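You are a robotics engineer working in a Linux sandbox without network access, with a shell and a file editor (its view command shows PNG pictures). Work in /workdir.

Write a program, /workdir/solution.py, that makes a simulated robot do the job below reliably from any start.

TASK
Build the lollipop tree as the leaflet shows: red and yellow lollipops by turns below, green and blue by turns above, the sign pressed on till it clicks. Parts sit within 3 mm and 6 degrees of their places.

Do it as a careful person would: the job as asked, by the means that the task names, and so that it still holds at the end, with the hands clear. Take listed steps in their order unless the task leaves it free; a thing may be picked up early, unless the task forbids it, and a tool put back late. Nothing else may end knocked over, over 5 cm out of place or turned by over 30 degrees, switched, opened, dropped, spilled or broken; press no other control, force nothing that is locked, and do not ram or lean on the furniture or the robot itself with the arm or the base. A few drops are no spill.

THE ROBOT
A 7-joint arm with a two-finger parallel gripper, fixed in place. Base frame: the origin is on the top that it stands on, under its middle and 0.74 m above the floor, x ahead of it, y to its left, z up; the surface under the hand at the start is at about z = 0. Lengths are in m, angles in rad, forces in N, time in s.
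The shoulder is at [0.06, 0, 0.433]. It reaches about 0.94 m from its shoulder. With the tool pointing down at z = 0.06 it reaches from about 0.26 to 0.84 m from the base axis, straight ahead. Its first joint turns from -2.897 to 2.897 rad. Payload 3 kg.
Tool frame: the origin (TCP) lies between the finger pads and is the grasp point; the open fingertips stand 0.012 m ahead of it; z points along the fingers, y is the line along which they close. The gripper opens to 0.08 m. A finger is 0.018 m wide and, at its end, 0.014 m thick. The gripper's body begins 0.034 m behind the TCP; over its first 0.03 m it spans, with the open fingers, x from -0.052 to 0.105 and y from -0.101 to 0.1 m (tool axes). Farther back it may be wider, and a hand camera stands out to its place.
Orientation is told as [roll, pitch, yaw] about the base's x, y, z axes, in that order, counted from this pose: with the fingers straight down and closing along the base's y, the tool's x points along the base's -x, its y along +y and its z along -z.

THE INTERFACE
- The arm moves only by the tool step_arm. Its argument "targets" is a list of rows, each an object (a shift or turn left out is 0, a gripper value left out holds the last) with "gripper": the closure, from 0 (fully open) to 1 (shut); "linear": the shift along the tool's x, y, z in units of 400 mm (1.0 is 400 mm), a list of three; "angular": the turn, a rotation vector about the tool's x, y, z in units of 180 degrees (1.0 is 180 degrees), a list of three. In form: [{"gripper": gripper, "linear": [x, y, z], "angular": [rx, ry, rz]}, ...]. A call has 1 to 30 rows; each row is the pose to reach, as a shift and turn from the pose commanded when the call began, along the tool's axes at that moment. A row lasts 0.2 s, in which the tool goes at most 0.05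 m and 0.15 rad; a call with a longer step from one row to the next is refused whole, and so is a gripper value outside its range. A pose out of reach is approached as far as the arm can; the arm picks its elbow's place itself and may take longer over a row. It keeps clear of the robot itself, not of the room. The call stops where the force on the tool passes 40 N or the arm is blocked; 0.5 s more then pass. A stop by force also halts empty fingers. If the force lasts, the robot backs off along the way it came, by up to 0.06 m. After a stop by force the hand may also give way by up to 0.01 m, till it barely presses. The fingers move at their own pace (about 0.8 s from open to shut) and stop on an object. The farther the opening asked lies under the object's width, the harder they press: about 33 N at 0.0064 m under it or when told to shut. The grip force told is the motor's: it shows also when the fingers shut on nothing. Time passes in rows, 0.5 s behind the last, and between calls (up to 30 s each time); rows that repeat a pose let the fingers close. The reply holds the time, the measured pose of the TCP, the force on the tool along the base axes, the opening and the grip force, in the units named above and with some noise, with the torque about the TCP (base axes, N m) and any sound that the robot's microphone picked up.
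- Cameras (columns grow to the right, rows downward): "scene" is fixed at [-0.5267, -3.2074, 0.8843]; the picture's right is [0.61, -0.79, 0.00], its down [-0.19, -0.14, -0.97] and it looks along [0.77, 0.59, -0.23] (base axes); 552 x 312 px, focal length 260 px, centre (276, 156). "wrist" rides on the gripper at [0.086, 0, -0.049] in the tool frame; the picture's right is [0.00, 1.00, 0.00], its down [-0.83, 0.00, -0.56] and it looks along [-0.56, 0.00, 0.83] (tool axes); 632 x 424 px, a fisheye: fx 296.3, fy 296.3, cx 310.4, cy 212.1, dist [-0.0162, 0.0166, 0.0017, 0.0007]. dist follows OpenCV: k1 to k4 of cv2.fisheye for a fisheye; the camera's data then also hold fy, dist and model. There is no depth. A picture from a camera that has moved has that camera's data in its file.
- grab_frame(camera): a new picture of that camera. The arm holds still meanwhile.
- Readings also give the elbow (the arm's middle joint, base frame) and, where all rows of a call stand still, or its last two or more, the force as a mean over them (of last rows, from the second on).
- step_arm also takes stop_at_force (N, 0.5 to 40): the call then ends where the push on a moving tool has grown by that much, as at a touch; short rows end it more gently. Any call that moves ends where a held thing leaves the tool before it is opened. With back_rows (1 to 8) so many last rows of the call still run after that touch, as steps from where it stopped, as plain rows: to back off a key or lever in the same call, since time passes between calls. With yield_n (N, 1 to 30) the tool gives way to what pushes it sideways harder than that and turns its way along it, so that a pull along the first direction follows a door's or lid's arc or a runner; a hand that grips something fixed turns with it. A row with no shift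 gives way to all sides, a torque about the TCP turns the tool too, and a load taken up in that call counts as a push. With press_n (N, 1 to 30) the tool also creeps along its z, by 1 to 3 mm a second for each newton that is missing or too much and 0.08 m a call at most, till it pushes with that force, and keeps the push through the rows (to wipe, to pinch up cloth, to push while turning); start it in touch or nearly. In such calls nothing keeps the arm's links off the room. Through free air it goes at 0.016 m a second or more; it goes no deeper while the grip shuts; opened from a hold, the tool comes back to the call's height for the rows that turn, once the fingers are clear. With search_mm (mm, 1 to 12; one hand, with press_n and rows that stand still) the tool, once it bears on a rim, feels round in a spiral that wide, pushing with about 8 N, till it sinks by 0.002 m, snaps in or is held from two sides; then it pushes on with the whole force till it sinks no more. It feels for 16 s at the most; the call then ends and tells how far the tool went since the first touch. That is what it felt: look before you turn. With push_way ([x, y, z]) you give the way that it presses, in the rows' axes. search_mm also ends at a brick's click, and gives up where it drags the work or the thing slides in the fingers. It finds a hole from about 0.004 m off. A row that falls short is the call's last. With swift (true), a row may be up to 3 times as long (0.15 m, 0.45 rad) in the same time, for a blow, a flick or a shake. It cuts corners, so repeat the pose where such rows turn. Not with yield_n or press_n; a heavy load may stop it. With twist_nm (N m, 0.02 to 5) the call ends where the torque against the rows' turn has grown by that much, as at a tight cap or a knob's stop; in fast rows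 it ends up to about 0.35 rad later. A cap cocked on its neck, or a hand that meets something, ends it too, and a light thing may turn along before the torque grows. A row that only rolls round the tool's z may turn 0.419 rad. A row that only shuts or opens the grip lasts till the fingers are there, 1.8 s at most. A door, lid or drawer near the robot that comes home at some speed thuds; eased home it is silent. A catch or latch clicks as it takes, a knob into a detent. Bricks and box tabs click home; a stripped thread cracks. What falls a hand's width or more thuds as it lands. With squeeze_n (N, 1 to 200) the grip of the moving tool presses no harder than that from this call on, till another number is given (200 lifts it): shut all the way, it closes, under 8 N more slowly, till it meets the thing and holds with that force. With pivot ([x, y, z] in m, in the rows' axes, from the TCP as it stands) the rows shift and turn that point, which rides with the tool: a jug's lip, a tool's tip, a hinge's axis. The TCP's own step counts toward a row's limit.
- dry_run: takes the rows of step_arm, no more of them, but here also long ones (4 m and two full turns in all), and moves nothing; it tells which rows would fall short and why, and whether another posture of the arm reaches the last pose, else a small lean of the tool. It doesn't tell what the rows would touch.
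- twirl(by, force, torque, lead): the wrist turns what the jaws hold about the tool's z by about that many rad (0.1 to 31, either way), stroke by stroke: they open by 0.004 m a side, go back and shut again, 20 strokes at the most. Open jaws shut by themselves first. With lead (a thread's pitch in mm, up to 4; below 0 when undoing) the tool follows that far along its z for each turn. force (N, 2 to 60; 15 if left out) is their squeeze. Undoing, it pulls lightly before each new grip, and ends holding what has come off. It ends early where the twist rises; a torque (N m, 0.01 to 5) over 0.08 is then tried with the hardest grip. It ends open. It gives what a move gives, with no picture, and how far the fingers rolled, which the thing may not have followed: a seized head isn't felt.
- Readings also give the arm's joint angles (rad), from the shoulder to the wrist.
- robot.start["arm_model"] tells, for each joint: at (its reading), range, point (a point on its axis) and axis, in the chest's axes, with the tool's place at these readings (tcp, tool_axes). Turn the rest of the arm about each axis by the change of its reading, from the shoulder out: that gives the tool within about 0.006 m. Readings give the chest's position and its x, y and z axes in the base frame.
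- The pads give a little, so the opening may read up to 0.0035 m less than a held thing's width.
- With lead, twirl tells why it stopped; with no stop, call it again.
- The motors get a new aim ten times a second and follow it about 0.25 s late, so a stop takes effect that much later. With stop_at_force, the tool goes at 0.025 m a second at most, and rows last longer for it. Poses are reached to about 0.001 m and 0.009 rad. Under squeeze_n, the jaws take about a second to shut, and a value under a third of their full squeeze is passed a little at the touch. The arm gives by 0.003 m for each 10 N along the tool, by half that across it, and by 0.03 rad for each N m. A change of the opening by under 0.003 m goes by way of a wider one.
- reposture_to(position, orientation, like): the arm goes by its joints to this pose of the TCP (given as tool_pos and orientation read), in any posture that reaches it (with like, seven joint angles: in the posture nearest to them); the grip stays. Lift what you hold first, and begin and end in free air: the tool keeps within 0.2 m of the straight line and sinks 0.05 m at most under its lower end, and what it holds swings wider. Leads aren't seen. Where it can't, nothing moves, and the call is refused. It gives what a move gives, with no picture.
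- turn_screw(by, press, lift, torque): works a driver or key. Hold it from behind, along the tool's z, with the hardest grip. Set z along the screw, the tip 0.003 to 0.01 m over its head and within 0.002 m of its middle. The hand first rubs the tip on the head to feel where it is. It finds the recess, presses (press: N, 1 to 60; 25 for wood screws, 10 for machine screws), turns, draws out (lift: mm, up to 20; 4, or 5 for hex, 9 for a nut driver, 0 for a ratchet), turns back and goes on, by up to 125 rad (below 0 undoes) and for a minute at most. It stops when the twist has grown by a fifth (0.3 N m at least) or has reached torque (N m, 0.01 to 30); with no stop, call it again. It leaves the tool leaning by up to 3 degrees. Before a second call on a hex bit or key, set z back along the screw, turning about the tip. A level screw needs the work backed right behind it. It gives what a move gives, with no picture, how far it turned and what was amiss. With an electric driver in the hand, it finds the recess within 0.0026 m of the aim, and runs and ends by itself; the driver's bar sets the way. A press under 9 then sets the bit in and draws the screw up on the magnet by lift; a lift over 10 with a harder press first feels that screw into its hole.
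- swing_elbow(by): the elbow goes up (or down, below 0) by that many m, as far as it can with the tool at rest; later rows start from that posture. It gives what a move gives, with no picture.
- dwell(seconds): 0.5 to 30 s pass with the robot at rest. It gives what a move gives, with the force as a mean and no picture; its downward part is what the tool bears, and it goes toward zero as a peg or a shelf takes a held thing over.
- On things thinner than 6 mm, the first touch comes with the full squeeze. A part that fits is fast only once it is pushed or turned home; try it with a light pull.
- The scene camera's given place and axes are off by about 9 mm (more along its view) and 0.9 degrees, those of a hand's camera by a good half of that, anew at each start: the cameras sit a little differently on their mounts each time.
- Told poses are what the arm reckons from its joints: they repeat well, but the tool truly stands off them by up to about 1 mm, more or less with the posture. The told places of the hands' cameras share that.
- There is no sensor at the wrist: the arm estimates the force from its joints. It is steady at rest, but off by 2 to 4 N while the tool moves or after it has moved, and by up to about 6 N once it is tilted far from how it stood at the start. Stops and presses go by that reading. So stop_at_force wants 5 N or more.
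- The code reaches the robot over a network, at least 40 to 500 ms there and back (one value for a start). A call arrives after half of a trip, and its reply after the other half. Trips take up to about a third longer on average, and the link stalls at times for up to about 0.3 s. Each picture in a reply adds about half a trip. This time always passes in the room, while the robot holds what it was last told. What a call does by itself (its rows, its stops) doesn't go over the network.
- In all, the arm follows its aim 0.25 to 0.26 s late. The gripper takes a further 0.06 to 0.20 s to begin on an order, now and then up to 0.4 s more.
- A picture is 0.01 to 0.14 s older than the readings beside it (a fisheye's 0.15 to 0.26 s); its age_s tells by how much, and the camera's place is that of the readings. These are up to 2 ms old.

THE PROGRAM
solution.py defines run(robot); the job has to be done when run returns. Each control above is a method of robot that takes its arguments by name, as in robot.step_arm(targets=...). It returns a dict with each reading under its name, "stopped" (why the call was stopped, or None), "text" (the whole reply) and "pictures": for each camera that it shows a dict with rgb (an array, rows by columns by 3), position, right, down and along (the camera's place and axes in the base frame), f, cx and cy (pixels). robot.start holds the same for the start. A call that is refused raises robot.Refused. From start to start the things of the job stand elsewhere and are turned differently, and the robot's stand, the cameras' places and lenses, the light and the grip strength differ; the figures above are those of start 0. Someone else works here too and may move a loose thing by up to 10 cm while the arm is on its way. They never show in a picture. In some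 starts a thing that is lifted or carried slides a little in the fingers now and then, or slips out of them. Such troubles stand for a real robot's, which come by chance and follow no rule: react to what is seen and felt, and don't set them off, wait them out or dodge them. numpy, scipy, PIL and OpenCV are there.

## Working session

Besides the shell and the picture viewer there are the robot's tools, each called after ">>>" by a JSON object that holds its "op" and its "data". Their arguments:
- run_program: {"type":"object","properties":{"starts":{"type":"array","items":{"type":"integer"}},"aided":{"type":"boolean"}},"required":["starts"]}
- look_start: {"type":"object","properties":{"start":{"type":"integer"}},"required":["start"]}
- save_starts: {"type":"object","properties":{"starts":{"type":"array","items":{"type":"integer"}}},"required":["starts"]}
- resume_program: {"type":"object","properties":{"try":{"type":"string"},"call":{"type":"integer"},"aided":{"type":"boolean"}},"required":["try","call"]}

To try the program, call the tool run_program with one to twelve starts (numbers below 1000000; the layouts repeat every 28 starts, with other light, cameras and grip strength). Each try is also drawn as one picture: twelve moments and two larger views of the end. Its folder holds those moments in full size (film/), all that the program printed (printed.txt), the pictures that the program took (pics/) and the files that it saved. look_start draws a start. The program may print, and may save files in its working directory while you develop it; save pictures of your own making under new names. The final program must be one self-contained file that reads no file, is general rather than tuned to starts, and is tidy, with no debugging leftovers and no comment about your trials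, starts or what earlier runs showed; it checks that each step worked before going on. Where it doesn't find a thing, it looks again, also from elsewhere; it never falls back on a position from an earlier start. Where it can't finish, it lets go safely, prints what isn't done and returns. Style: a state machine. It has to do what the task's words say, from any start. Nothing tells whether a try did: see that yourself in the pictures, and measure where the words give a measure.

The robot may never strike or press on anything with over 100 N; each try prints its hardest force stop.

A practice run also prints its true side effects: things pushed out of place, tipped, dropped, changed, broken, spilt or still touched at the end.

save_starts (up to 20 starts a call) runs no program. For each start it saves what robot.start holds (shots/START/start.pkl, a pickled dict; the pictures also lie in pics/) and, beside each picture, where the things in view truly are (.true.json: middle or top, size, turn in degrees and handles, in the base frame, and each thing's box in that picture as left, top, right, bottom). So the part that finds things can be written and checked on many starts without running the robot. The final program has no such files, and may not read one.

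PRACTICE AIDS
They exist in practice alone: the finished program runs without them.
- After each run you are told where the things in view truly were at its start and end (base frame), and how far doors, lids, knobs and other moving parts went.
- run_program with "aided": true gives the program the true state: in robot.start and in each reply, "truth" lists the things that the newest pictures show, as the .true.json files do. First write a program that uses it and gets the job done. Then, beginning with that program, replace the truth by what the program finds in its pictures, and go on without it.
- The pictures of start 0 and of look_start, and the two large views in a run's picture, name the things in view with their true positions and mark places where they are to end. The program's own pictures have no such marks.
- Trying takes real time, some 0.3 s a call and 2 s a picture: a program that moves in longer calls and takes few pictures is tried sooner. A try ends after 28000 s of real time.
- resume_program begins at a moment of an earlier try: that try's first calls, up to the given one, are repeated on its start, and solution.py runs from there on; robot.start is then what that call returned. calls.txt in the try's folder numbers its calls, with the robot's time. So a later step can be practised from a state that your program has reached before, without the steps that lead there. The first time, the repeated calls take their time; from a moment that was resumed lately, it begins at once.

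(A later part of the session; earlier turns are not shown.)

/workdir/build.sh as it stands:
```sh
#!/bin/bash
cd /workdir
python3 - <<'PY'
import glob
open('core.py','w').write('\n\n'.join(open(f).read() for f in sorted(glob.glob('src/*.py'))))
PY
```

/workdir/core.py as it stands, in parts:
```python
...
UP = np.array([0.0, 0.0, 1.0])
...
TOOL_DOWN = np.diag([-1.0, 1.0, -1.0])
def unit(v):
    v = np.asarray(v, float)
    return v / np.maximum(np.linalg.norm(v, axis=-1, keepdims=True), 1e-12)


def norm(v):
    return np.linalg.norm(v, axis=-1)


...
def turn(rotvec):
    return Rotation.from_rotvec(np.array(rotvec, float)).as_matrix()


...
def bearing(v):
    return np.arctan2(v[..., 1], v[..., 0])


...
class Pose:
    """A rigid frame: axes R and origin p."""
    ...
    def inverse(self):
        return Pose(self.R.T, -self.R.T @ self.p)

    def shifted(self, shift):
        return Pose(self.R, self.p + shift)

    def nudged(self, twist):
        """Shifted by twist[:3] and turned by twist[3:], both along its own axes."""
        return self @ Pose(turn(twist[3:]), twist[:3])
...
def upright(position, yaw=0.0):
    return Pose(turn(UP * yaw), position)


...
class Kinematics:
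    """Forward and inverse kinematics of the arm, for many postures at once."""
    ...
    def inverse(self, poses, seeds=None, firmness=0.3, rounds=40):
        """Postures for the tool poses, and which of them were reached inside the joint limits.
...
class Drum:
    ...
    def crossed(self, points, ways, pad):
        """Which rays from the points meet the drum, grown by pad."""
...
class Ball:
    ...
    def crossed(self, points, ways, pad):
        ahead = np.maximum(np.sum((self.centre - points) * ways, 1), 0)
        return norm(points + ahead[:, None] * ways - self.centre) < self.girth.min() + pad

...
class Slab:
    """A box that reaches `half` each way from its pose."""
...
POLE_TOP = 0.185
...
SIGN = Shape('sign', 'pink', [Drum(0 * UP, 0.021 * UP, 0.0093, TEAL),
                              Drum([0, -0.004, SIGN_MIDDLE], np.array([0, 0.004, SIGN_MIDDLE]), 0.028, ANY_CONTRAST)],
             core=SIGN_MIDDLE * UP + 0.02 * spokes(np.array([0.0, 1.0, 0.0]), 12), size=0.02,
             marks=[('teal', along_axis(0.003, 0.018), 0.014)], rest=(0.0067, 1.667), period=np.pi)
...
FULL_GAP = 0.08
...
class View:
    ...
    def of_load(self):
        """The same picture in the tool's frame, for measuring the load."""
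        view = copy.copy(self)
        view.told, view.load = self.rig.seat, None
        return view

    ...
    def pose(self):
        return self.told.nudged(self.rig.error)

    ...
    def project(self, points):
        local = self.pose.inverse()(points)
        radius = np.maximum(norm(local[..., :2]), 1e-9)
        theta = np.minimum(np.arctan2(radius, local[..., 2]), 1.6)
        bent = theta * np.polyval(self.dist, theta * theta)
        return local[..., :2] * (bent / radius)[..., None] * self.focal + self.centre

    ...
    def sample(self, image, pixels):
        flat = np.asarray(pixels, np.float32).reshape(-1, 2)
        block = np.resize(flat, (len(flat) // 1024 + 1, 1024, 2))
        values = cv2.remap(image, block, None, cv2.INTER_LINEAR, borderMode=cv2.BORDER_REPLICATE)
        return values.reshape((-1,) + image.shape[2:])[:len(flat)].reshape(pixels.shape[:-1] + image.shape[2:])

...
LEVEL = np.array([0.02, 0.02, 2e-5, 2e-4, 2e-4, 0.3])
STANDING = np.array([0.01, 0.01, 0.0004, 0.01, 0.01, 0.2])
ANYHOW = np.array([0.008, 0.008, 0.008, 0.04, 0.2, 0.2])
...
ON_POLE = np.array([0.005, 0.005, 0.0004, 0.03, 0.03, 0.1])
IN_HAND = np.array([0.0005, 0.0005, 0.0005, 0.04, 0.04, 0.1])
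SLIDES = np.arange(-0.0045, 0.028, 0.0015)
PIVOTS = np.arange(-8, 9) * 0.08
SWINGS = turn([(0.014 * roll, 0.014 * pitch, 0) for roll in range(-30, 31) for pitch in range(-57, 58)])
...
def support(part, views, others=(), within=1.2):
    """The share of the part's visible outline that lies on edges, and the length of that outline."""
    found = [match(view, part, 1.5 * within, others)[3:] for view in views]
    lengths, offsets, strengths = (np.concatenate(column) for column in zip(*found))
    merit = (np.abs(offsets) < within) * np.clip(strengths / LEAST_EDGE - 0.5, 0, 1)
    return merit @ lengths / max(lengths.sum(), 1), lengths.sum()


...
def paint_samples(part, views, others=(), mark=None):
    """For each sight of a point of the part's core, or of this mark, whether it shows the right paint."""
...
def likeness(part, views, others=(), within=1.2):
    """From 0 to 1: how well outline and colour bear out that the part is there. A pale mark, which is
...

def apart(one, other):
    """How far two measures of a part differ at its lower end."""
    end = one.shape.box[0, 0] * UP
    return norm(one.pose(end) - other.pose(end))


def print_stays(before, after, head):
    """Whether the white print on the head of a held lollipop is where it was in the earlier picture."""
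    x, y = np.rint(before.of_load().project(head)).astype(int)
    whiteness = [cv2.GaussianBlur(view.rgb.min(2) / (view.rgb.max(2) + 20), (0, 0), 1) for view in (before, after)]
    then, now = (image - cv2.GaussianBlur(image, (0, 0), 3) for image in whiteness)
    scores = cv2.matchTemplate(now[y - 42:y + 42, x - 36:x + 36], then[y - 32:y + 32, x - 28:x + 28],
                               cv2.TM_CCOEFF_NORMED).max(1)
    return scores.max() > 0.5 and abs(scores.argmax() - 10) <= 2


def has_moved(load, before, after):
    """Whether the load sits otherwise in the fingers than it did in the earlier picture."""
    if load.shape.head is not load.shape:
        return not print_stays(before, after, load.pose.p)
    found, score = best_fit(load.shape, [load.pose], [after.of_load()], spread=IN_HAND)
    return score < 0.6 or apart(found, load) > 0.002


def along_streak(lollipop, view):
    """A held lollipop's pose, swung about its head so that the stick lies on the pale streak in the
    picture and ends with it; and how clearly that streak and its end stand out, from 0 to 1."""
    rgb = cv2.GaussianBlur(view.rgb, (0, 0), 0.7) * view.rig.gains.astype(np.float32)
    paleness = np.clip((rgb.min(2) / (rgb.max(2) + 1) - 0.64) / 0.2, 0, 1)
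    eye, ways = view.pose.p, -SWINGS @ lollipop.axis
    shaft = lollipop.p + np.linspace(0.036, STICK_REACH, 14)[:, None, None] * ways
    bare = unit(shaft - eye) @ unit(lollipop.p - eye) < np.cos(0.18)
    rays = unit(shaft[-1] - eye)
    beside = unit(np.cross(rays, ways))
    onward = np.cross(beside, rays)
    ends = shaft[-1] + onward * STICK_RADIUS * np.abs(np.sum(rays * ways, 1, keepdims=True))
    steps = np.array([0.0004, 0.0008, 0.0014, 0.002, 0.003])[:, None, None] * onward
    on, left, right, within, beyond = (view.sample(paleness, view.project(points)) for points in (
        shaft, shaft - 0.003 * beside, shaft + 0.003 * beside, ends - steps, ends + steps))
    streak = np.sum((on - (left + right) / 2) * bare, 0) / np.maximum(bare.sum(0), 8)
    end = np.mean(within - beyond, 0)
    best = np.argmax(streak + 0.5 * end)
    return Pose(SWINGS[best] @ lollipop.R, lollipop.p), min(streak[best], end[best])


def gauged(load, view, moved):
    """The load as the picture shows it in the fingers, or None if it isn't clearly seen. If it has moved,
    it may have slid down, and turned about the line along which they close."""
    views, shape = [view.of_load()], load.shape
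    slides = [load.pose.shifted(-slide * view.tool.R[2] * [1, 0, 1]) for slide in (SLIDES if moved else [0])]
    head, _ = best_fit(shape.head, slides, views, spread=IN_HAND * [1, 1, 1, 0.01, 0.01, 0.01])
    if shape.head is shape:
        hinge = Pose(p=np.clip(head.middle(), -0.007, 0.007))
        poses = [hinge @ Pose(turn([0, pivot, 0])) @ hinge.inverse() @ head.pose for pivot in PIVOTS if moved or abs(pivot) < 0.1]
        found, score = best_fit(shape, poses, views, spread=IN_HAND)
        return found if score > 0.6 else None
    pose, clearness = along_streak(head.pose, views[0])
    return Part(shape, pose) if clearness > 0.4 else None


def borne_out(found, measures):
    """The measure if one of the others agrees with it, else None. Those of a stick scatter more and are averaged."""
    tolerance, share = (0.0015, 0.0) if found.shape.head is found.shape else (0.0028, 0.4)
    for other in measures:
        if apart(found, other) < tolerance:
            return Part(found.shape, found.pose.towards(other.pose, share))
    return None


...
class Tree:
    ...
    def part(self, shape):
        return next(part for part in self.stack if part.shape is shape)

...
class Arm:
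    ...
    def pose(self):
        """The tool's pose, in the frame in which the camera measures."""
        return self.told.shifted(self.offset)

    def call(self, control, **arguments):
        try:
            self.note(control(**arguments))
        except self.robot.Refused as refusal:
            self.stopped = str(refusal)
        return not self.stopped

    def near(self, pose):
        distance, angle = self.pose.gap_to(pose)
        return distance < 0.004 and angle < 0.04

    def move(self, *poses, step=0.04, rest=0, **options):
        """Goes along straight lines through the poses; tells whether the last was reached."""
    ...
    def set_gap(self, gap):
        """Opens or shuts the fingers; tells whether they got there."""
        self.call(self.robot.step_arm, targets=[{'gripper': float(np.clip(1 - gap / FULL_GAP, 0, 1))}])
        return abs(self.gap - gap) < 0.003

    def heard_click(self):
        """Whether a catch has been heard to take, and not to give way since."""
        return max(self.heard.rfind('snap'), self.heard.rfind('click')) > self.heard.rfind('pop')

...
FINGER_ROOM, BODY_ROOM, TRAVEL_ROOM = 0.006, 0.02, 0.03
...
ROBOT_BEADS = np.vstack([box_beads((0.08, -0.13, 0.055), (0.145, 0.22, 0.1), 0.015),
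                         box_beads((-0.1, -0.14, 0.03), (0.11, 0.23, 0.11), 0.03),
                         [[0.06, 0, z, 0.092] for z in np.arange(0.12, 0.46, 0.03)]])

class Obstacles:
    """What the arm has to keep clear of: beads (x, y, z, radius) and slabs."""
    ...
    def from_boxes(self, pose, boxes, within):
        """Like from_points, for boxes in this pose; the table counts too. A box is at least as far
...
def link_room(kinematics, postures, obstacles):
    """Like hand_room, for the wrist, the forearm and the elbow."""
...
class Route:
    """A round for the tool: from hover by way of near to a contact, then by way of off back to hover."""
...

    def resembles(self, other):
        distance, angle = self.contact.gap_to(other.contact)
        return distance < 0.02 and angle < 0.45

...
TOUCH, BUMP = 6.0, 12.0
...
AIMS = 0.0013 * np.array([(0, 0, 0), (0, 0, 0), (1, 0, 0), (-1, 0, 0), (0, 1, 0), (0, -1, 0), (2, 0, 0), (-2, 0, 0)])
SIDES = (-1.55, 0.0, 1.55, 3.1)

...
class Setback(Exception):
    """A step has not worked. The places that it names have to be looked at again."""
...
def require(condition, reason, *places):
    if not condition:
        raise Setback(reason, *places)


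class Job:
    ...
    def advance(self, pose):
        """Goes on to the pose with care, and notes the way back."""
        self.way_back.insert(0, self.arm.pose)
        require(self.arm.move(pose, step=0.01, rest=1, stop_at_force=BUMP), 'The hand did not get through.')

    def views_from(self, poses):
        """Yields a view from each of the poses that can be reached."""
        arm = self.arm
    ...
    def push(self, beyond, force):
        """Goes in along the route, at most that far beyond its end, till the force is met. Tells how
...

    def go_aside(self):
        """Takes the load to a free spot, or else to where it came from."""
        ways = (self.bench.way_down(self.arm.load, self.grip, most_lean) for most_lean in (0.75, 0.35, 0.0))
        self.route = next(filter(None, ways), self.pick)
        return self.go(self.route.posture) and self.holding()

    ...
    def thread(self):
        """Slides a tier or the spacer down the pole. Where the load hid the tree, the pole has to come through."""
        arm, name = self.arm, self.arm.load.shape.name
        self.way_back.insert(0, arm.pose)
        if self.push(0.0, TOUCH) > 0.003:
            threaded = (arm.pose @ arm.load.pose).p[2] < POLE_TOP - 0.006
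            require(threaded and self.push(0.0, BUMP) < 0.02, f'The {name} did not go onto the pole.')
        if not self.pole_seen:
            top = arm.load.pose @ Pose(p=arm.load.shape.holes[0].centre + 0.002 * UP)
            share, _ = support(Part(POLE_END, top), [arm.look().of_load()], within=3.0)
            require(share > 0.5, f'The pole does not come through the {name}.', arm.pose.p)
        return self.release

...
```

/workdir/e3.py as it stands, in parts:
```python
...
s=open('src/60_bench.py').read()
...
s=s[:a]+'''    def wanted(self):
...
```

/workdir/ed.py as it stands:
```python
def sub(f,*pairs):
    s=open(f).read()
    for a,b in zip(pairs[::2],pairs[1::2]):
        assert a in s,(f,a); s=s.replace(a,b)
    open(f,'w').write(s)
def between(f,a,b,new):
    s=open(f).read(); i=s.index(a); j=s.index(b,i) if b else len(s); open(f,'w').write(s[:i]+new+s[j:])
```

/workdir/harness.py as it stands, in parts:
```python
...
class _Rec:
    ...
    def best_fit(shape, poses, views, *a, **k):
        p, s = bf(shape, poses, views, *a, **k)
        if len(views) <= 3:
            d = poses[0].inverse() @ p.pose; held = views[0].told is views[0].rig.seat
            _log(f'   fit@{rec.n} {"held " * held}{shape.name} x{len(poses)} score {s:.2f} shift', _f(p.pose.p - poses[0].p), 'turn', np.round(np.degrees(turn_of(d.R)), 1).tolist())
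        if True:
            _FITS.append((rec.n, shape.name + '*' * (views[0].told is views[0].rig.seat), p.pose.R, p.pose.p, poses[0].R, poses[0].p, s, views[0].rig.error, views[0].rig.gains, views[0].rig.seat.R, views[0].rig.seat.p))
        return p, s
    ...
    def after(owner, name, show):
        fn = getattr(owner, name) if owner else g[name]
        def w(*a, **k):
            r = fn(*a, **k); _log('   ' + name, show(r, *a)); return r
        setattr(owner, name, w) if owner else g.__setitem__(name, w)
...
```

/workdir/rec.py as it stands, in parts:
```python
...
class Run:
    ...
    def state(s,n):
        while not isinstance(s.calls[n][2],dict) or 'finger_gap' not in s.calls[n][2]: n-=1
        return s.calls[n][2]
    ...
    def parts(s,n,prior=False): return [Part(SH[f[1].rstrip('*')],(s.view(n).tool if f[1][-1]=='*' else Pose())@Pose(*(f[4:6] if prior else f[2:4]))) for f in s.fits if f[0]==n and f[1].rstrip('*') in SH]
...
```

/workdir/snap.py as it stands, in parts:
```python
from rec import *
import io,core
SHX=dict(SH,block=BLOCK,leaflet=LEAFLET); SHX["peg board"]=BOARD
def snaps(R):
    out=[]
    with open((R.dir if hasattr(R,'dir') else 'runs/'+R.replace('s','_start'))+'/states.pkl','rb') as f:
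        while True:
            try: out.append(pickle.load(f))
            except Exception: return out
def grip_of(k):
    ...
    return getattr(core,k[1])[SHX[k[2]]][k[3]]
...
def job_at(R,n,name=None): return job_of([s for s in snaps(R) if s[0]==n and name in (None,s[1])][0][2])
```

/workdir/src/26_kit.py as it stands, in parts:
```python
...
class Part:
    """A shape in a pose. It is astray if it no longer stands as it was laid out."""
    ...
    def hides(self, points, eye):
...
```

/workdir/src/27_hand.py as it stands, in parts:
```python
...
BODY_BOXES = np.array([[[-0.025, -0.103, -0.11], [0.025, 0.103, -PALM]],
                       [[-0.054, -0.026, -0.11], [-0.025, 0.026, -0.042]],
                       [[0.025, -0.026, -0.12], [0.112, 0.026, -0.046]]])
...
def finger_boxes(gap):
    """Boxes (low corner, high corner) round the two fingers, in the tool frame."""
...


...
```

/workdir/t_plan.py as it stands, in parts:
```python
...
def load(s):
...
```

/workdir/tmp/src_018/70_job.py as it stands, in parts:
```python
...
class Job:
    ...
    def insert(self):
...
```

```bash
cd /workdir; python3 - <<'E'
from rec import *
R=Run('028s40')
for n in (368,406,484): print({k:v for k,v in R.calls[n][2].items() if k in('text','stopped')}, list(R.calls[n][2].keys()) if n==368 else '')
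def P(r): return Pose(Rotation.from_euler('xyz', r['orientation']).as_matrix() @ TOOL_DOWN, r['tool_pos'])
ob=Obstacles(ROBOT_BEADS,[])
k=Kinematics(R.calls[0][2])
for n in (368,406,445,484):
    r=R.state(n); p=P(r); print(n,p.p,(ob.from_boxes(p,np.concatenate([finger_boxes(.041),BODY_BOXES]),.1)*1000).round(), link_room(k,np.array([r['joint angles']]),ob)*BODY_ROOM*1000)
E
cat src/27_hand.py | head -40; grep -c "did not get through. | $" runs/02[4-8]*/log.txt | grep -v ":0"
```

```text
{'stopped': None, 'text': "clock: 676.4\ntool_pos: [0.13, 0.2481, 0.1127]\norientation: [0.147, 0.194, -2.596]\ncontact_force: [0.8, -0.1, 2.2]\nmoment: [-0.26, 0.06, 0.13]\nfinger_gap: 0.0408\ngrip_force: 0.1\njoint angles: [2.07, 0.49, -0.291, 2.665, 2.325, -0.126, 2.093]\nelbow: [-0.024, 0.203, 0.6749]\nout of reach, approached as far as the arm can: row 2 (row 2: the arm would meet the robot's body; short by 0.009 m and 0.0 rad)\njoints allow a turn about the tool's z of: [0.0, -1.745]\nchest position: [-0.0002, 0.0001, 0.4329]\nchest axes: [[1.0, 0.0, 0.0], [0.0, 1.0, 0.0], [0.0, 0.0, 1.0]]"} ['stopped', 'text', 'clock', 'tool_pos', 'orientation', 'contact_force', 'moment', 'finger_gap', 'grip_force', 'joint angles', 'elbow', 'out of reach, approached as far as the arm can', "joints allow a turn about the tool's z of", 'chest position', 'chest axes', 'pictures']
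{'stopped': None, 'text': "clock: 763.1\ntool_pos: [0.1371, 0.2437, 0.1218]\norientation: [0.15, 0.007, 0.523]\ncontact_force: [-0.1, 0.1, 0.5]\nmoment: [-0.31, -0.13, 0.15]\nfinger_gap: 0.0408\ngrip_force: 0.0\njoint angles: [0.503, 0.387, 0.37, 2.728, -2.416, -0.012, -3.547]\nelbow: [0.2131, 0.1179, 0.6971]\nout of reach, approached as far as the arm can: row 1 (row 1: the arm would meet the robot's body; short by 0.009 m and 0.0 rad)\njoints allow a turn about the tool's z of: [4.014, -0.698]\nchest position: [-0.0002, 0.0001, 0.4329]\nchest axes: [[1.0, 0.0, 0.0], [0.0, 1.0, 0.0], [0.0, 0.0, 1.0]]"} 
{'stopped': None, 'text': "clock: 921.8\ntool_pos: [0.1318, 0.2443, 0.1177]\norientation: [0.0, 0.199, -2.62]\ncontact_force: [0.0, -0.3, 0.3]\nmoment: [-0.14, 0.05, 0.09]\nfinger_gap: 0.0408\ngrip_force: 0.0\njoint angles: [2.283, 0.445, -0.555, 2.745, 2.492, 0.066, 1.909]\nelbow: [-0.0379, 0.1791, 0.6881]\nout of reach, approached as far as the arm can: row 1 (row 1: the arm would meet the robot's body; short by 0.005 m and 0.0 rad)\njoints allow a turn about the tool's z of: [0.0, -0.873]\nchest position: [-0.0002, 0.0001, 0.4329]\nchest axes: [[1.0, 0.0, 0.0], [0.0, 1.0, 0.0], [0.0, 0.0, 1.0]]"} 
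368 [0.13 0.25 0.11] [ 9. 25. 32. 42. 48. 52. 43. 36. 76.] [75.]
406 [0.14 0.24 0.12] [45. 57. 62. 11. 28. 35. 49. 75. 54.] [75.]
445 [0.14 0.24 0.12] [44. 56. 62. 11. 28. 35. 49. 75. 53.] [74.84]
484 [0.13 0.24 0.12] [ 9. 25. 32. 42. 49. 53. 45. 38. 76.] [71.01]
# ---------------------------------------------------------------- the hand

PALM = 0.034
FULL_GAP = 0.08
BODY_BOXES = np.array([[[-0.025, -0.103, -0.11], [0.025, 0.103, -PALM]],
                       [[-0.054, -0.026, -0.11], [-0.025, 0.026, -0.042]],
                       [[0.025, -0.026, -0.12], [0.112, 0.026, -0.046]]])
PALM_BOX = np.array([[[-0.03, -0.101, -0.1], [0.023, 0.101, -PALM]]])


def finger_boxes(gap):
    """Boxes (low corner, high corner) round the two fingers, in the tool frame."""
    one = np.array([[[-0.009, 0.0, -0.008], [0.009, 0.0145, 0.012]],
                    [[-0.010, 0.003, -0.016], [0.010, 0.021, -0.008]],
                    [[-0.011, 0.006, -PALM], [0.011, 0.0265, -0.016]]]) + [0, gap / 2, 0]
    return np.concatenate([one, np.sort(one * [1, -1, 1], 1)])


def lowest(pose, boxes):
    """The height of each box's lowest corner."""
    return pose.p[2] + (boxes * pose.R[2]).min(1).sum(1)


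def box_gaps(boxes, points):
    """Distances of points (... x 3) from each box; below zero inside."""
    over = np.maximum(boxes[:, 0] - points[..., None, :], points[..., None, :] - boxes[:, 1])
    return norm(np.maximum(over, 0)) + np.minimum(over.max(-1), 0)


def boxes_between(boxes, eye, points, pad):
    """Which points are hidden from the eye by one of the boxes."""
    way, eye = (points - eye)[..., None, :] + 1e-12, eye[..., None, :]
    ends = (boxes[:, 0] - pad - eye) / way, (boxes[:, 1] + pad - eye) / way
    enter, leave = np.minimum(*ends).max(-1), np.maximum(*ends).min(-1)
    return ((enter < leave) & (enter < 1) & (leave > 0)).any(-1)
runs/025_start55/log.txt:3
runs/028_start40/log.txt:4
```

```bash
cd /workdir; grep -n "ROBOT_BEADS" src/*.py | cut -c1-170; python3 - <<'E'
from rec import *
def P(r): return Pose(Rotation.from_euler('xyz', r['orientation']).as_matrix() @ TOOL_DOWN, r['tool_pos'])
ob=Obstacles(ROBOT_BEADS,[])
for d in sorted(glob.glob('runs/02[0-8]*_start*')):
    try: R=Run(d[5:])
    except Exception: continue
    k=Kinematics(R.calls[0][2]) if 'arm_model' in R.calls[0][2] else None
    least=np.full(2,1.0)
    for n,c in enumerate(R.calls):
        if not isinstance(c[2],dict) or 'finger_gap' not in c[2]: continue
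        p=P(c[2]); 
        if norm(p.p[:2])>0.45: continue
        g=ob.from_boxes(p,np.concatenate([finger_boxes(c[2]['finger_gap']),BODY_BOXES]),.1)
        t=c[2].get('out of reach, approached as far as the arm can')
        if t: print('  ',d[5:],n,p.p,(g*1000).round(),str(t)[:70])
        else: least=np.minimum(least,[g[:6].min(),g[6:].min()])
    if least.min()<0.03: print(d[5:],(least*1000).round())
E
```

```text
src/55_plan.py:18:ROBOT_BEADS = np.vstack([box_beads((0.08, -0.13, 0.055), (0.145, 0.22, 0.1), 0.015),
src/60_bench.py:27:        beads = np.vstack([ROBOT_BEADS, self.carton] + [part.beads() for part in self.parts(but)])
020_start3 [5. 2.]
020_start6 [15. 14.]
   021_start19 676 [0.29 0.01 0.29] [122. 120. 118. 129. 128. 126.  98.  69. 147.] row 4 (row 4: joint 5, 6 at its end (1 is at the shoulder); short by 0
   021_start19 679 [0.29 0.01 0.29] [123. 120. 118. 130. 129. 126.  98.  69. 147.] row 1 (row 1: joint 5, 6 at its end (1 is at the shoulder); short by 0
   021_start19 682 [0.29 0.01 0.29] [123. 121. 119. 130. 129. 127.  98.  69. 147.] row 1 (row 1: joint 5, 6 at its end (1 is at the shoulder); short by 0
021_start19 [39. 10.]
   021_start3 320 [ 0.25 -0.06  0.14] [124. 131. 133.  73.  66.  61.   3.  79.  85.] row 10 (row 10: the arm would meet the robot's body; short by 0.011 m 
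   021_start3 357 [ 0.22 -0.11  0.13] [ 99. 111. 117.  55.  63.  58.   2.  80.  80.] row 10 (row 10: the arm would meet the robot's body; short by 0.006 m 
   021_start3 683 [ 0.22 -0.11  0.14] [ 89.  97.  96.  72.  84.  89.  82. 132.  -5.] row 10 (row 10: the arm would meet the robot's body; short by 0.012 m 
   021_start3 901 [ 0.2  -0.03  0.15] [29. 28. 28. 53. 56. 58. 16. -3. 72.] row 8 (row 8: the arm would meet the robot's body; short by 0.005 m an
   021_start3 938 [ 0.2  -0.03  0.15] [29. 28. 28. 53. 56. 57. 16. -3. 72.] row 8 (row 8: the arm would meet the robot's body; short by 0.005 m an
   021_start3 975 [ 0.2  -0.02  0.16] [41. 40. 39. 50. 51. 52. 25. -4. 75.] row 7 (row 7: the arm would meet the robot's body; short by 0.006 m an
   021_start3 1011 [ 0.2  -0.02  0.16] [42. 41. 40. 50. 51. 52. 26. -3. 76.] row 7 (row 7: the arm would meet the robot's body; short by 0.007 m an
021_start3 [ 6. 16.]
021_start4 [39. 15.]
021_start6 [14. 16.]
024_start32 [39. 26.]
024_start33 [1. 5.]
024_start35 [20. 18.]
025_start38 [14.  6.]
025_start55 [16. 22.]
026_start14 [ 3. 39.]
026_start27 [2. 8.]
026_start3 [ 4. 17.]
026_start5 [ 3. 26.]
026_start9 [17. 26.]
027_start9 [3. 7.]
028_start36 [16. 61.]
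   028_start40 368 [0.13 0.25 0.11] [ 9. 25. 32. 42. 48. 52. 43. 36. 76.] row 2 (row 2: the arm would meet the robot's body; short by 0.009 m an
   028_start40 406 [0.14 0.24 0.12] [45. 57. 62. 11. 28. 35. 49. 75. 54.] row 1 (row 1: the arm would meet the robot's body; short by 0.009 m an
   028_start40 445 [0.14 0.24 0.12] [44. 56. 62. 11. 28. 35. 49. 75. 53.] row 1 (row 1: the arm would meet the robot's body; short by 0.009 m an
   028_start40 484 [0.13 0.24 0.12] [ 9. 25. 32. 42. 49. 53. 45. 38. 76.] row 1 (row 1: the arm would meet the robot's body; short by 0.005 m an
028_start40 [10. 30.]
028_start41 [17. 10.]
028_start50 [17. 51.]
028_start52 [17. 27.]
028_start54 [18. 26.]
028_start59 [ 3. 16.]
```

```bash
cd /workdir; python3 - <<'E'
from rec import *
def P(r): return Pose(Rotation.from_euler('xyz', r['orientation']).as_matrix() @ TOOL_DOWN, r['tool_pos'])
ob=Obstacles(ROBOT_BEADS,[])
sl=Obstacles(np.zeros((0,4)),[Slab(Pose(p=(0.0225,0.045,0.0775)),(0.1225,0.175,0.0225))])
for d in sorted(glob.glob('runs/02[0-8]*_start*')):
    try: R=Run(d[5:])
    except Exception: continue
    seen=[]
    for n,c in enumerate(R.calls):
        if not isinstance(c[2],dict) or 'finger_gap' not in c[2]: continue
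        p=P(c[2]); 
        if norm(p.p[:2])>0.45: continue
        B=np.concatenate([finger_boxes(c[2]['finger_gap']),BODY_BOXES])
        g=ob.from_boxes(p,B,.1); t=c[2].get('out of reach, approached as far as the arm can')
        if (g.min()<0.008 or t and 'body' in str(t)) and all(norm(p.p-q)>0.015 for q in seen):
            seen.append(p.p); k=g.argmin(); h=sl.from_boxes(p,B,.1)
            print(d[5:],n,'BAD' if t else '   ',(p.p*1000).round(),k,round(g[k]*1000),(p(B[k].mean(0))*1000).round(),'slab',h.argmin(),round(h.min()*1000))
E
```

```text
020_start3 334     [217. 291.  41.] 6 2 [175. 320.  92.] slab 6 -3
020_start3 336     [239. 278.  22.] 6 4 [201. 305.  76.] slab 6 -2
020_start3 339     [239. 277.  57.] 6 3 [201. 304. 112.] slab 6 -3
021_start3 320 BAD [252. -62. 138.] 6 3 [245. -75. 208.] slab 5 64
021_start3 357 BAD [ 224. -109.  134.] 6 2 [232. -97. 205.] slab 3 43
021_start3 578     [422.   3.  22.] 0 7 [404. -22.  20.] slab 0 7
021_start3 901 BAD [200. -31. 150.] 7 -3 [174. -25. 231.] slab 0 40
021_start3 975 BAD [204. -20. 160.] 7 -4 [170.   4. 235.] slab 3 64
024_start33 624     [262. -11.  20.] 3 1 [289. -22.  15.] slab 3 1
025_start38 372     [229.  63.  91.] 6 6 [224.  80. 161.] slab 6 3
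026_start14 751     [ 379. -124.   16.] 0 3 [ 391. -115.   14.] slab 0 3
026_start27 133     [397. -36.  20.] 0 8 [397. -53.  18.] slab 0 8
026_start27 189     [332.  -3.  17.] 3 4 [337.  13.  15.] slab 3 4
026_start27 515     [382. -41.  18.] 0 2 [392. -64.  16.] slab 0 2
026_start3 1020     [423.   7.  21.] 0 6 [438.  24.  19.] slab 0 6
026_start3 1079     [ 358. -152.   19.] 3 4 [ 359. -175.   17.] slab 3 4
026_start5 385     [408.  16.  24.] 3 3 [411.  45.  16.] slab 3 3
027_start9 968     [303. -28.  18.] 3 3 [288. -54.  16.] slab 3 3
027_start9 1031     [215. 329.  19.] 3 3 [214. 315.  15.] slab 3 3
028_start40 368 BAD [130. 248. 113.] 0 9 [144. 224. 115.] slab 0 3
028_start59 396     [321.  71.  18.] 0 4 [320.  49.  16.] slab 0 4
```

```bash
cd /workdir; cat ed.py; cat > tmp/e1.py <<'E'
import sys; sys.path.insert(0,'.')
from ed import *
sub('55_plan', """                         [[0.06, 0, z, 0.092] for z in np.arange(0.12, 0.46, 0.03)]])""",
"""                         [[0.13, y, 0.085, 0.027] for y in (-0.115, 0.205)],
                         [[0.06, 0, z, 0.092] for z in np.arange(0.12, 0.46, 0.03)]])""")
sub('50_arm', """        \"\"\"Opens or shuts the fingers; tells whether they got there.\"\"\"
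        self.call(self.robot.step_arm, targets=[{'gripper': float(np.clip(1 - gap / FULL_GAP, 0, 1))}])
        return abs(self.gap - gap) < 0.003
""", """        \"\"\"Opens or shuts the fingers; tells whether they got there. An opening may take a second call.\"\"\"
        for _ in range(3 if gap else 1):
            self.call(self.robot.step_arm, targets=[{'gripper': float(np.clip(1 - gap / FULL_GAP, 0, 1))}])
            if abs(self.gap - gap) < 0.003:
                return True
        return False
""")
sub('35_fit', "STANDING = np.array([0.01, 0.01, 0.0004, 0.01, 0.01, 0.2])", "STANDING = np.array([0.01, 0.01, 0.0004, 0.002, 0.002, 0.2])",
"IN_HAND = np.array([0.0005, 0.0005, 0.0005, 0.04, 0.04, 0.1])\n", "IN_HAND = np.array([0.0005, 0.0005, 0.0005, 0.04, 0.04, 0.1])\nSLID = np.array([0.004, 0.001, 0.004, 0.04, 0.1, 0.1])\n")
between('35_fit', "def apart(one, other):", "def print_stays", '''def lower_end(part):
    return part.pose(part.shape.box[0, 0] * UP)


''')
between('35_fit', "def has_moved(", "def along_streak", '''def has_moved(load, before, after):
    """Whether the load sits otherwise in the fingers than it did in the earlier picture. How far it is from
    the camera shows less clearly than the rest."""
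    if load.shape.head is not load.shape:
        return not print_stays(before, after, load.pose.p)
    view = after.of_load()
    found, score = best_fit(load.shape, [load.pose], [view], spread=IN_HAND)
    shift, sight = lower_end(found) - lower_end(load), unit(lower_end(load) - view.pose.p)
    return score < 0.6 or norm(shift - 0.5 * (shift @ sight) * sight) > 0.002


''')
sub('35_fit', """        poses = [hinge @ Pose(turn([0, pivot, 0])) @ hinge.inverse() @ head.pose for pivot in PIVOTS if moved or abs(pivot) < 0.1]
        found, score = best_fit(shape, poses, views, spread=IN_HAND)
        return found if score > 0.6 else None
""", """        pivots = [hinge @ Pose(turn([0, pivot, 0])) @ hinge.inverse() for pivot in (PIVOTS if moved else [0])]
        found, score = best_fit(shape, [pivot @ head.pose for pivot in pivots], views, spread=IN_HAND)
        if moved:
            found, score = best_fit(shape, [found.pose], views, spread=SLID, reaches=(4, 3, 2, 2, 2))
        return found if score > 0.6 else None
""", "if apart(found, other) < tolerance:", "if norm(lower_end(found) - lower_end(other)) < tolerance:")
E
python3 tmp/e1.py; grep -n "apart(" src/*.py harness.py | cut -c1-140
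```

```text
def sub(f,*pairs):
    s=open(f).read()
    for a,b in zip(pairs[::2],pairs[1::2]):
        assert a in s,(f,a); s=s.replace(a,b)
    open(f,'w').write(s)
def between(f,a,b,new):
    s=open(f).read(); i=s.index(a); j=s.index(b,i) if b else len(s); open(f,'w').write(s[:i]+new+s[j:])
src/35_fit.py:116:def apart(one, other):
src/35_fit.py:137:    return score < 0.6 or apart(found, load) > 0.002
src/35_fit.py:180:        if apart(found, other) < tolerance:Traceback (most recent call last):
  File "/workdir/tmp/e1.py", line 3, in <module>
    sub('55_plan', """                         [[0.06, 0, z, 0.092] for z in np.arange(0.12, 0.46, 0.03)]])""",
    ~~~^^^^^^^^^^^^^^^^^^^^^^^^^^^^^^^^^^^^^^^^^^^^^^^^^^^^^^^^^^^^^^^^^^^^^^^^^^^^^^^^^^^^^^^^^^^^^^^^^^^^^^^^
    """                         [[0.13, y, 0.085, 0.027] for y in (-0.115, 0.205)],
    ^^^^^^^^^^^^^^^^^^^^^^^^^^^^^^^^^^^^^^^^^^^^^^^^^^^^^^^^^^^^^^^^^^^^^^^^^^^^^^^
                             [[0.06, 0, z, 0.092] for z in np.arange(0.12, 0.46, 0.03)]])""")
                             ^^^^^^^^^^^^^^^^^^^^^^^^^^^^^^^^^^^^^^^^^^^^^^^^^^^^^^^^^^^^^^^^
  File "/workdir/ed.py", line 2, in sub
    s=open(f).read()
      ~~~~^^^
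FileNotFoundError: [Errno 2] No such file or directory: '55_plan'
```

```bash
cd /workdir; cat > ed.py <<'E'
import os
def _p(f): return f if os.path.exists(f) else f'src/{f}.py'
def sub(f,*pairs):
    f=_p(f); s=open(f).read()
    for a,b in zip(pairs[::2],pairs[1::2]):
        assert a in s,(f,a); s=s.replace(a,b)
    open(f,'w').write(s)
def between(f,a,b,new):
    f=_p(f); s=open(f).read(); i=s.index(a); j=s.index(b,i) if b else len(s); open(f,'w').write(s[:i]+new+s[j:])
E
python3 tmp/e1.py; ./build.sh; cat > t_x.py <<'E'
from rec import *
R=Run('028s52')
for n in (206,208,210,253,255,299,301,303):
    v=R.view(n); p=R.parts(n)[-1]
    m=SIGN.marks[0]
    px=v.project(p.pose(m[1])); hsv=cv2.cvtColor(v.sample(v.rgb*v.rig.gains.astype(np.float32),px)[None],cv2.COLOR_RGB2HSV)[0]
    print(n,support(p,[v],within=3.0),paint_samples(p,[v]).mean(),paint_samples(p,[v],(),m).mean(),hsv.mean(0))
R=Run('028s40')
for n in range(703,714):
    if R.calls[n][0]=='grab_frame':
        v=R.view(n); p=R.parts(n); print(n,[f[1] for f in R.fits if f[0]==n],[round(f[6],2) for f in R.fits if f[0]==n])
E
python3 t_x.py; cut -c1-200 runs/028_start40/log.txt | awk '/\[702\].*choose/,/\[716\]/' | head -14
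```

```text
206 (np.float64(0.97369071954253), np.float64(145.06556933932504)) 0.74153644 1.0 [163.53   0.41  77.6 ]
208 (np.float64(0.9559395844155618), np.float64(193.67392906641393)) 0.44734702 0.5139509 [148.36   0.41  44.94]
210 (np.float64(0.931639371209977), np.float64(204.9416996082258)) 0.26375327 0.5234375 [147.65   0.41  42.34]
253 (np.float64(0.9525740790515269), np.float64(144.39680620924392)) 0.7285156 1.0 [164.6    0.42  77.57]
255 (np.float64(0.9689509552298394), np.float64(193.90721828818678)) 0.42000327 1.0 [151.09   0.43  44.93]
299 (np.float64(0.8388592954119092), np.float64(151.32464545683268)) 0.5 1.0 [199.1    0.45  85.91]
301 (np.float64(0.9508414780535064), np.float64(208.66078490661684)) 0.70784503 1.0 [170.64   0.49  72.95]
303 (np.float64(0.9556979006444514), np.float64(221.02954387421968)) 0.5711263 1.0 [173.38   0.5   66.07]
709 ['green head'] [np.float64(0.88)]
711 ['green head'] [np.float64(0.81)]
[702] t=1422 choose green lollipop
   route green lollipop [242.8, 256.4, 89.0] (small tier 0.0) ( 4.01 (0.4 0.0) 0.0 0.0) 0.34 [ 0.94 -0.   -0.    2.72  0.04  0.82 -3.1 ] 19.5s
[702] t=1422 approach green lollipop
   travel [0.27, 0.33, 0.33, 0.21]
   fit@709 green head x1 score 0.88 shift [1.0, 2.3, -0.0] turn [-0.0, -0.0, 0.0]
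   fit@711 green head x1 score 0.81 shift [-0.1, -0.0, -0.1] turn [-0.0, 0.0, 0.0]
   SETBACK The green lollipop is not where it was. | 
[711] t=1462 recover green lollipop
[712] t=1465 survey green lollipop
[714] t=1467 search green lollipop
   travel [0.21, 0.33, 0.33, 0.33]
   travel [0.33, 0.33, 0.33, 0.33]
   travel [0.33, 0.33, 0.41, 0.41]
   travel [0.41, 0.41, 0.41, 0.41]
```

```bash
cd /workdir; cat > t_x.py <<'E'
from snap import *
for r,n0,n in (('028s52',199,210),('028s52',248,255),('028s40',702,711)):
    R=Run(r); j=job_at(R,n0,'approach'); v=R.view(n); p=R.parts(n)[-1] if R.parts(n) else None
    f=[f for f in R.fits if f[0]==n][-1]; p=Part(j.part.shape.head,Pose(*f[2:4]))
    others=j.bench.parts(but=j.part)
    print(r,n,likeness(p,[v],others,3.0),support(p,[v],others,3.0),support(p,[v],(),3.0))
    pts=p.pose(p.shape.core)
    print([ (o.shape.name,o.pose.p) for o in others if o.hides(pts,v.pose.p).any()])
E
python3 t_x.py; sed -n 90,130p src/26_kit.py
```

```text
028s52 210 0.0 (np.float64(0.8978045427990554), np.float64(30.111498882947735)) (np.float64(0.931639371209977), np.float64(204.9416996082258))
[('block', array([0.83, 0.15, 0.  ])), ('leaflet', array([ 0.55,  0.3 , -0.  ]))]
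028s52 255 0.0 (np.float64(0.9247497007220624), np.float64(68.83228105569768)) (np.float64(0.9689509552298394), np.float64(193.90721828818678))
[('leaflet', array([ 0.55,  0.3 , -0.  ]))]
028s40 711 0.25280089792524346 (np.float64(0.4995015909030064), np.float64(10.122125836205097)) (np.float64(0.8384834653941626), np.float64(85.20903923593627))
[('leaflet', array([ 0.57,  0.31, -0.  ]))]
        return min(solid.bottom(self.pose) for solid in self.shape.solids)

    def stands(self):
        return self.pose.axis[2] > 0.75

    def beads(self):
        return np.column_stack([self.pose(self.shape.beads[:, :3]), self.shape.beads[:, 3]])

    def slabs(self):
        return [Slab(self.pose @ solid.pose, solid.half) for solid in self.shape.solids if isinstance(solid, Slab)]

    def hides(self, points, eye):
        back = self.pose.inverse()
        return self.shape.crossed(back(points), unit(back(eye) - back(points)), 0.0015)
```

```bash
cd /workdir; cat > tmp/e2.py <<'E'
import sys; sys.path.insert(0,'.')
from ed import *
sub('26_kit', """        back = self.pose.inverse()
        return self.shape.crossed(back(points), unit(back(eye) - back(points)), 0.0015)""",
"""        \"\"\"For which of the points it stands between them and the eye.\"\"\"
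        back = self.pose.inverse()
        points, eye = back(points), back(eye)
        hidden = self.shape.crossed(points, unit(eye - points), 0.0015)
        if hidden.any():
            ways = unit(points[hidden] - eye)
            hidden[hidden] = self.shape.crossed(np.broadcast_to(eye, ways.shape), ways, 0.0015)
        return hidden""")
sub('70_job', """SIDES = (""", """FEELERS = 0.0018 * np.array(sorted(((x + y / 2, 0.87 * y, 0) for y in (-1, 0, 1) for x in range(-3, 4 - abs(y))),
                                   key=lambda step: np.hypot(step[0], 1.5 * step[1])))
SIDES = (""")
sub('70_job', """    def go_aside(self):""", """    def feel_onto_pole(self, beyond):
        \"\"\"Pushes lightly along the route. Where the load's rim meets the pole's end, it is raised and tried
        a little to the side, most widely along the camera's view. Tells how far short of the end it stopped.\"\"\"
        arm, planned = self.arm, self.route
        self.way_back.insert(0, arm.pose)
        for shift in upright((0, 0, 0), bearing(planned.near.R[:, 0]))(FEELERS):
            self.route = planned.shifted(shift)
            if shift.any():
                arm.move(arm.pose.shifted(0.003 * UP), self.route.near.shifted(-0.004 * UP))
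            short = self.push(beyond, TOUCH)
            if (arm.pose @ arm.load.pose).p[2] < POLE_TOP - 0.003:
                return short
        self.misses += 2
        raise Setback(f'The {arm.load.shape.name} did not go onto the pole.')

    def go_aside(self):""",
"""        self.way_back.insert(0, arm.pose)
        if self.push(0.0, TOUCH) > 0.003:
            threaded = (arm.pose @ arm.load.pose).p[2] < POLE_TOP - 0.006
            require(threaded and self.push(0.0, BUMP) < 0.02, f'The {name} did not go onto the pole.')
""", """        require(self.feel_onto_pole(0.0) < 0.003 or self.push(0.0, BUMP) < 0.02, f'The {name} is stuck on the pole.')
""",
"""        self.way_back.insert(0, self.arm.pose)
        for force in (TOUCH, 2 * TOUCH, 3 * TOUCH):
            if self.push(0.006, force) > 0.01 or self.arm.heard_click():
                break
""", """        self.feel_onto_pole(0.006)
        for force in (2 * TOUCH, 3 * TOUCH):
            if self.arm.heard_click() or self.push(0.006, force) > 0.01:
                break
""")
sub('55_plan', """    def resembles(self""", """    def shifted(self, shift):
        stations = (pose.shifted(shift) for pose in (self.hover, self.near, self.contact, self.off))
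        return Route(*stations, self.choice, self.cost)

    def resembles(self""")
E
python3 tmp/e2.py; ./build.sh; python3 t_x.py; python3 -c "
from core import *
print((FEELERS*1000).round(1)[:,:2].tolist())"; grep -n "\.hides(" src/*.py | cut -c1-150; cat mk.sh; cat exp_sv.py | head -30
```

```text
028s52 210 0.6086656425128244 (np.float64(0.9230833858062195), np.float64(182.14456782013622)) (np.float64(0.931639371209977), np.float64(204.9416996082258))
[]
028s52 255 0.965354343667395 (np.float64(0.965354343667395), np.float64(173.77745262170802)) (np.float64(0.9689509552298394), np.float64(193.90721828818678))
[]
028s40 711 0.8384834653941626 (np.float64(0.8384834653941626), np.float64(85.20903923593627)) (np.float64(0.8384834653941626), np.float64(85.20903923593627))
[]
[[0.0, 0.0], [-1.8, 0.0], [1.8, 0.0], [-0.9, -1.6], [0.9, -1.6], [-0.9, 1.6], [0.9, 1.6], [-2.7, -1.6], [2.7, -1.6], [-2.7, 1.6], [2.7, 1.6], [-3.6, 0.0], [3.6, 0.0], [-4.5, -1.6], [-4.5, 1.6], [4.5, 1.6], [-5.4, 0.0], [5.4, 0.0], [-6.3, -1.6]]
src/30_camera.py:61:            shown[shown] = ~self.load.hides(into_tool(points[shown]), into_tool(self.pose.p))
src/30_camera.py:69:                shown &= ~other.hides(points, self.pose.p)
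#!/bin/bash
# mk.sh [run call [state]] ; EXP=file adds an experiment(job)
cd /workdir; ./build.sh; cat core.py harness.py $EXP > solution.py
if [ -n "$1" ]; then echo "_RESUME = ('$1', $2${3:+, '$3'})" >> solution.py; fi
python3 -c "import solution"


def experiment(job):
    job.setbacks = 0; job.bench.failed_routes = []; job.bench.mirages = []
    job.run(job.survey)
```

```bash
cd /workdir; python3 - <<'E'
from ed import *
sub('70_job',"((x + y / 2, 0.87 * y, 0) for y","((x + y % 2 / 2, 0.87 * y, 0) for y")
E
./build.sh; cut -c1-200 runs/028_start52/log.txt | awk '/\[610\]/,/\[662\]/' | grep -v travel | cut -c1-180 | head -30;  python3 rec.py 028s52 3 1 - 620r 623r 626r 629r 635r 647r
```

```text
[610] t=1245 press_on sign
   call 611 step_arm stopped: stopped in row 7: the force on the tool changed by as much a heard: None [1.1, 2.7, -0.7]
   push 16.1
   SETBACK The sign has not clicked. | stopped in row 7: the force on the tool changed by as much as was aske
[611] t=1248 recover sign
[612] t=1250 lay_down sign
   laid [364.0, -84.0, 6.7][ 0.76 -0.64 -0.1 ] 0.21 18.7s
[618] t=1271 survey sign
[620] t=1272 search sign
[652] t=1324 take_stock sign
   fit@652 sign x3 score 0.18 shift [-68.8, -22.0, -6.1] turn [-16.6, -82.1, 56.5]
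   fit@652 sign x3 score 0.23 shift [4.8, -19.1, -46.2] turn [-50.6, -22.6, 26.7]
   fit@652 sign x3 score 0.27 shift [27.7, 24.1, 3.7] turn [23.0, 22.3, 53.1]
   fit@652 sign x3 score 0.19 shift [-1.6, 42.1, 43.5] turn [43.7, 28.1, -18.8]
   fit@652 sign x3 score 0.19 shift [-5.9, -16.0, 12.1] turn [-1.7, 8.7, 16.2]
   fit@652 sign x3 score 0.20 shift [-5.7, -4.5, 6.7] turn [-3.3, 25.6, -15.9]
   fit@652 sign x3 score 0.52 shift [-3.9, -10.9, 3.7] turn [2.1, 19.5, -22.8]
   fit@652 sign x3 score 0.00 shift [-105.3, 47.1, 0.0] turn [2.0, 134.9, -11.8]
   fit@652 sign x3 score 0.25 shift [22.9, -3.1, -37.2] turn [-52.9, 19.7, 6.5]
   fit@652 sign x3 score 0.32 shift [-19.8, 3.5, -46.9] turn [-79.0, 39.9, -13.1]
   fit@652 sign x3 score 0.00 shift [-54.0, 35.4, 0.0] turn [0.6, 60.1, -4.4]
   fit@652 sign x3 score 0.27 shift [4.8, -76.4, 27.8] turn [27.1, -134.0, 30.9]
   fit@652 red head x1 score 0.10 shift [7.8, -11.5, -0.0] turn [0.0, 0.0, 0.0]
   fit@652 yellow head x1 score 0.13 shift [2.0, -8.4, -0.0] turn [0.0, 0.0, -0.0]
   loose [('yellow', [276.6, 208.6, 89.0]), ('red lo', [881.9, 142.8, 89.0]), ('blue l', [840.5, 168.2, 89.0]), ('blue l', [328.2, 164.6, 89.0]), ('green ', [855.0, 100.3, 89.0]), 
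[652] t=1324 choose sign
[652] t=1324 search sign
[661] t=1370 take_stock sign
   fit@661 sign x3 score 0.18 shift [-68.8, -22.0, -6.1] turn [-16.6, -82.1, 56.5]
   fit@661 sign x3 score 0.29 shift [39.9, -1.4, 62.4] turn [63.8, 118.8, -2.0]
```

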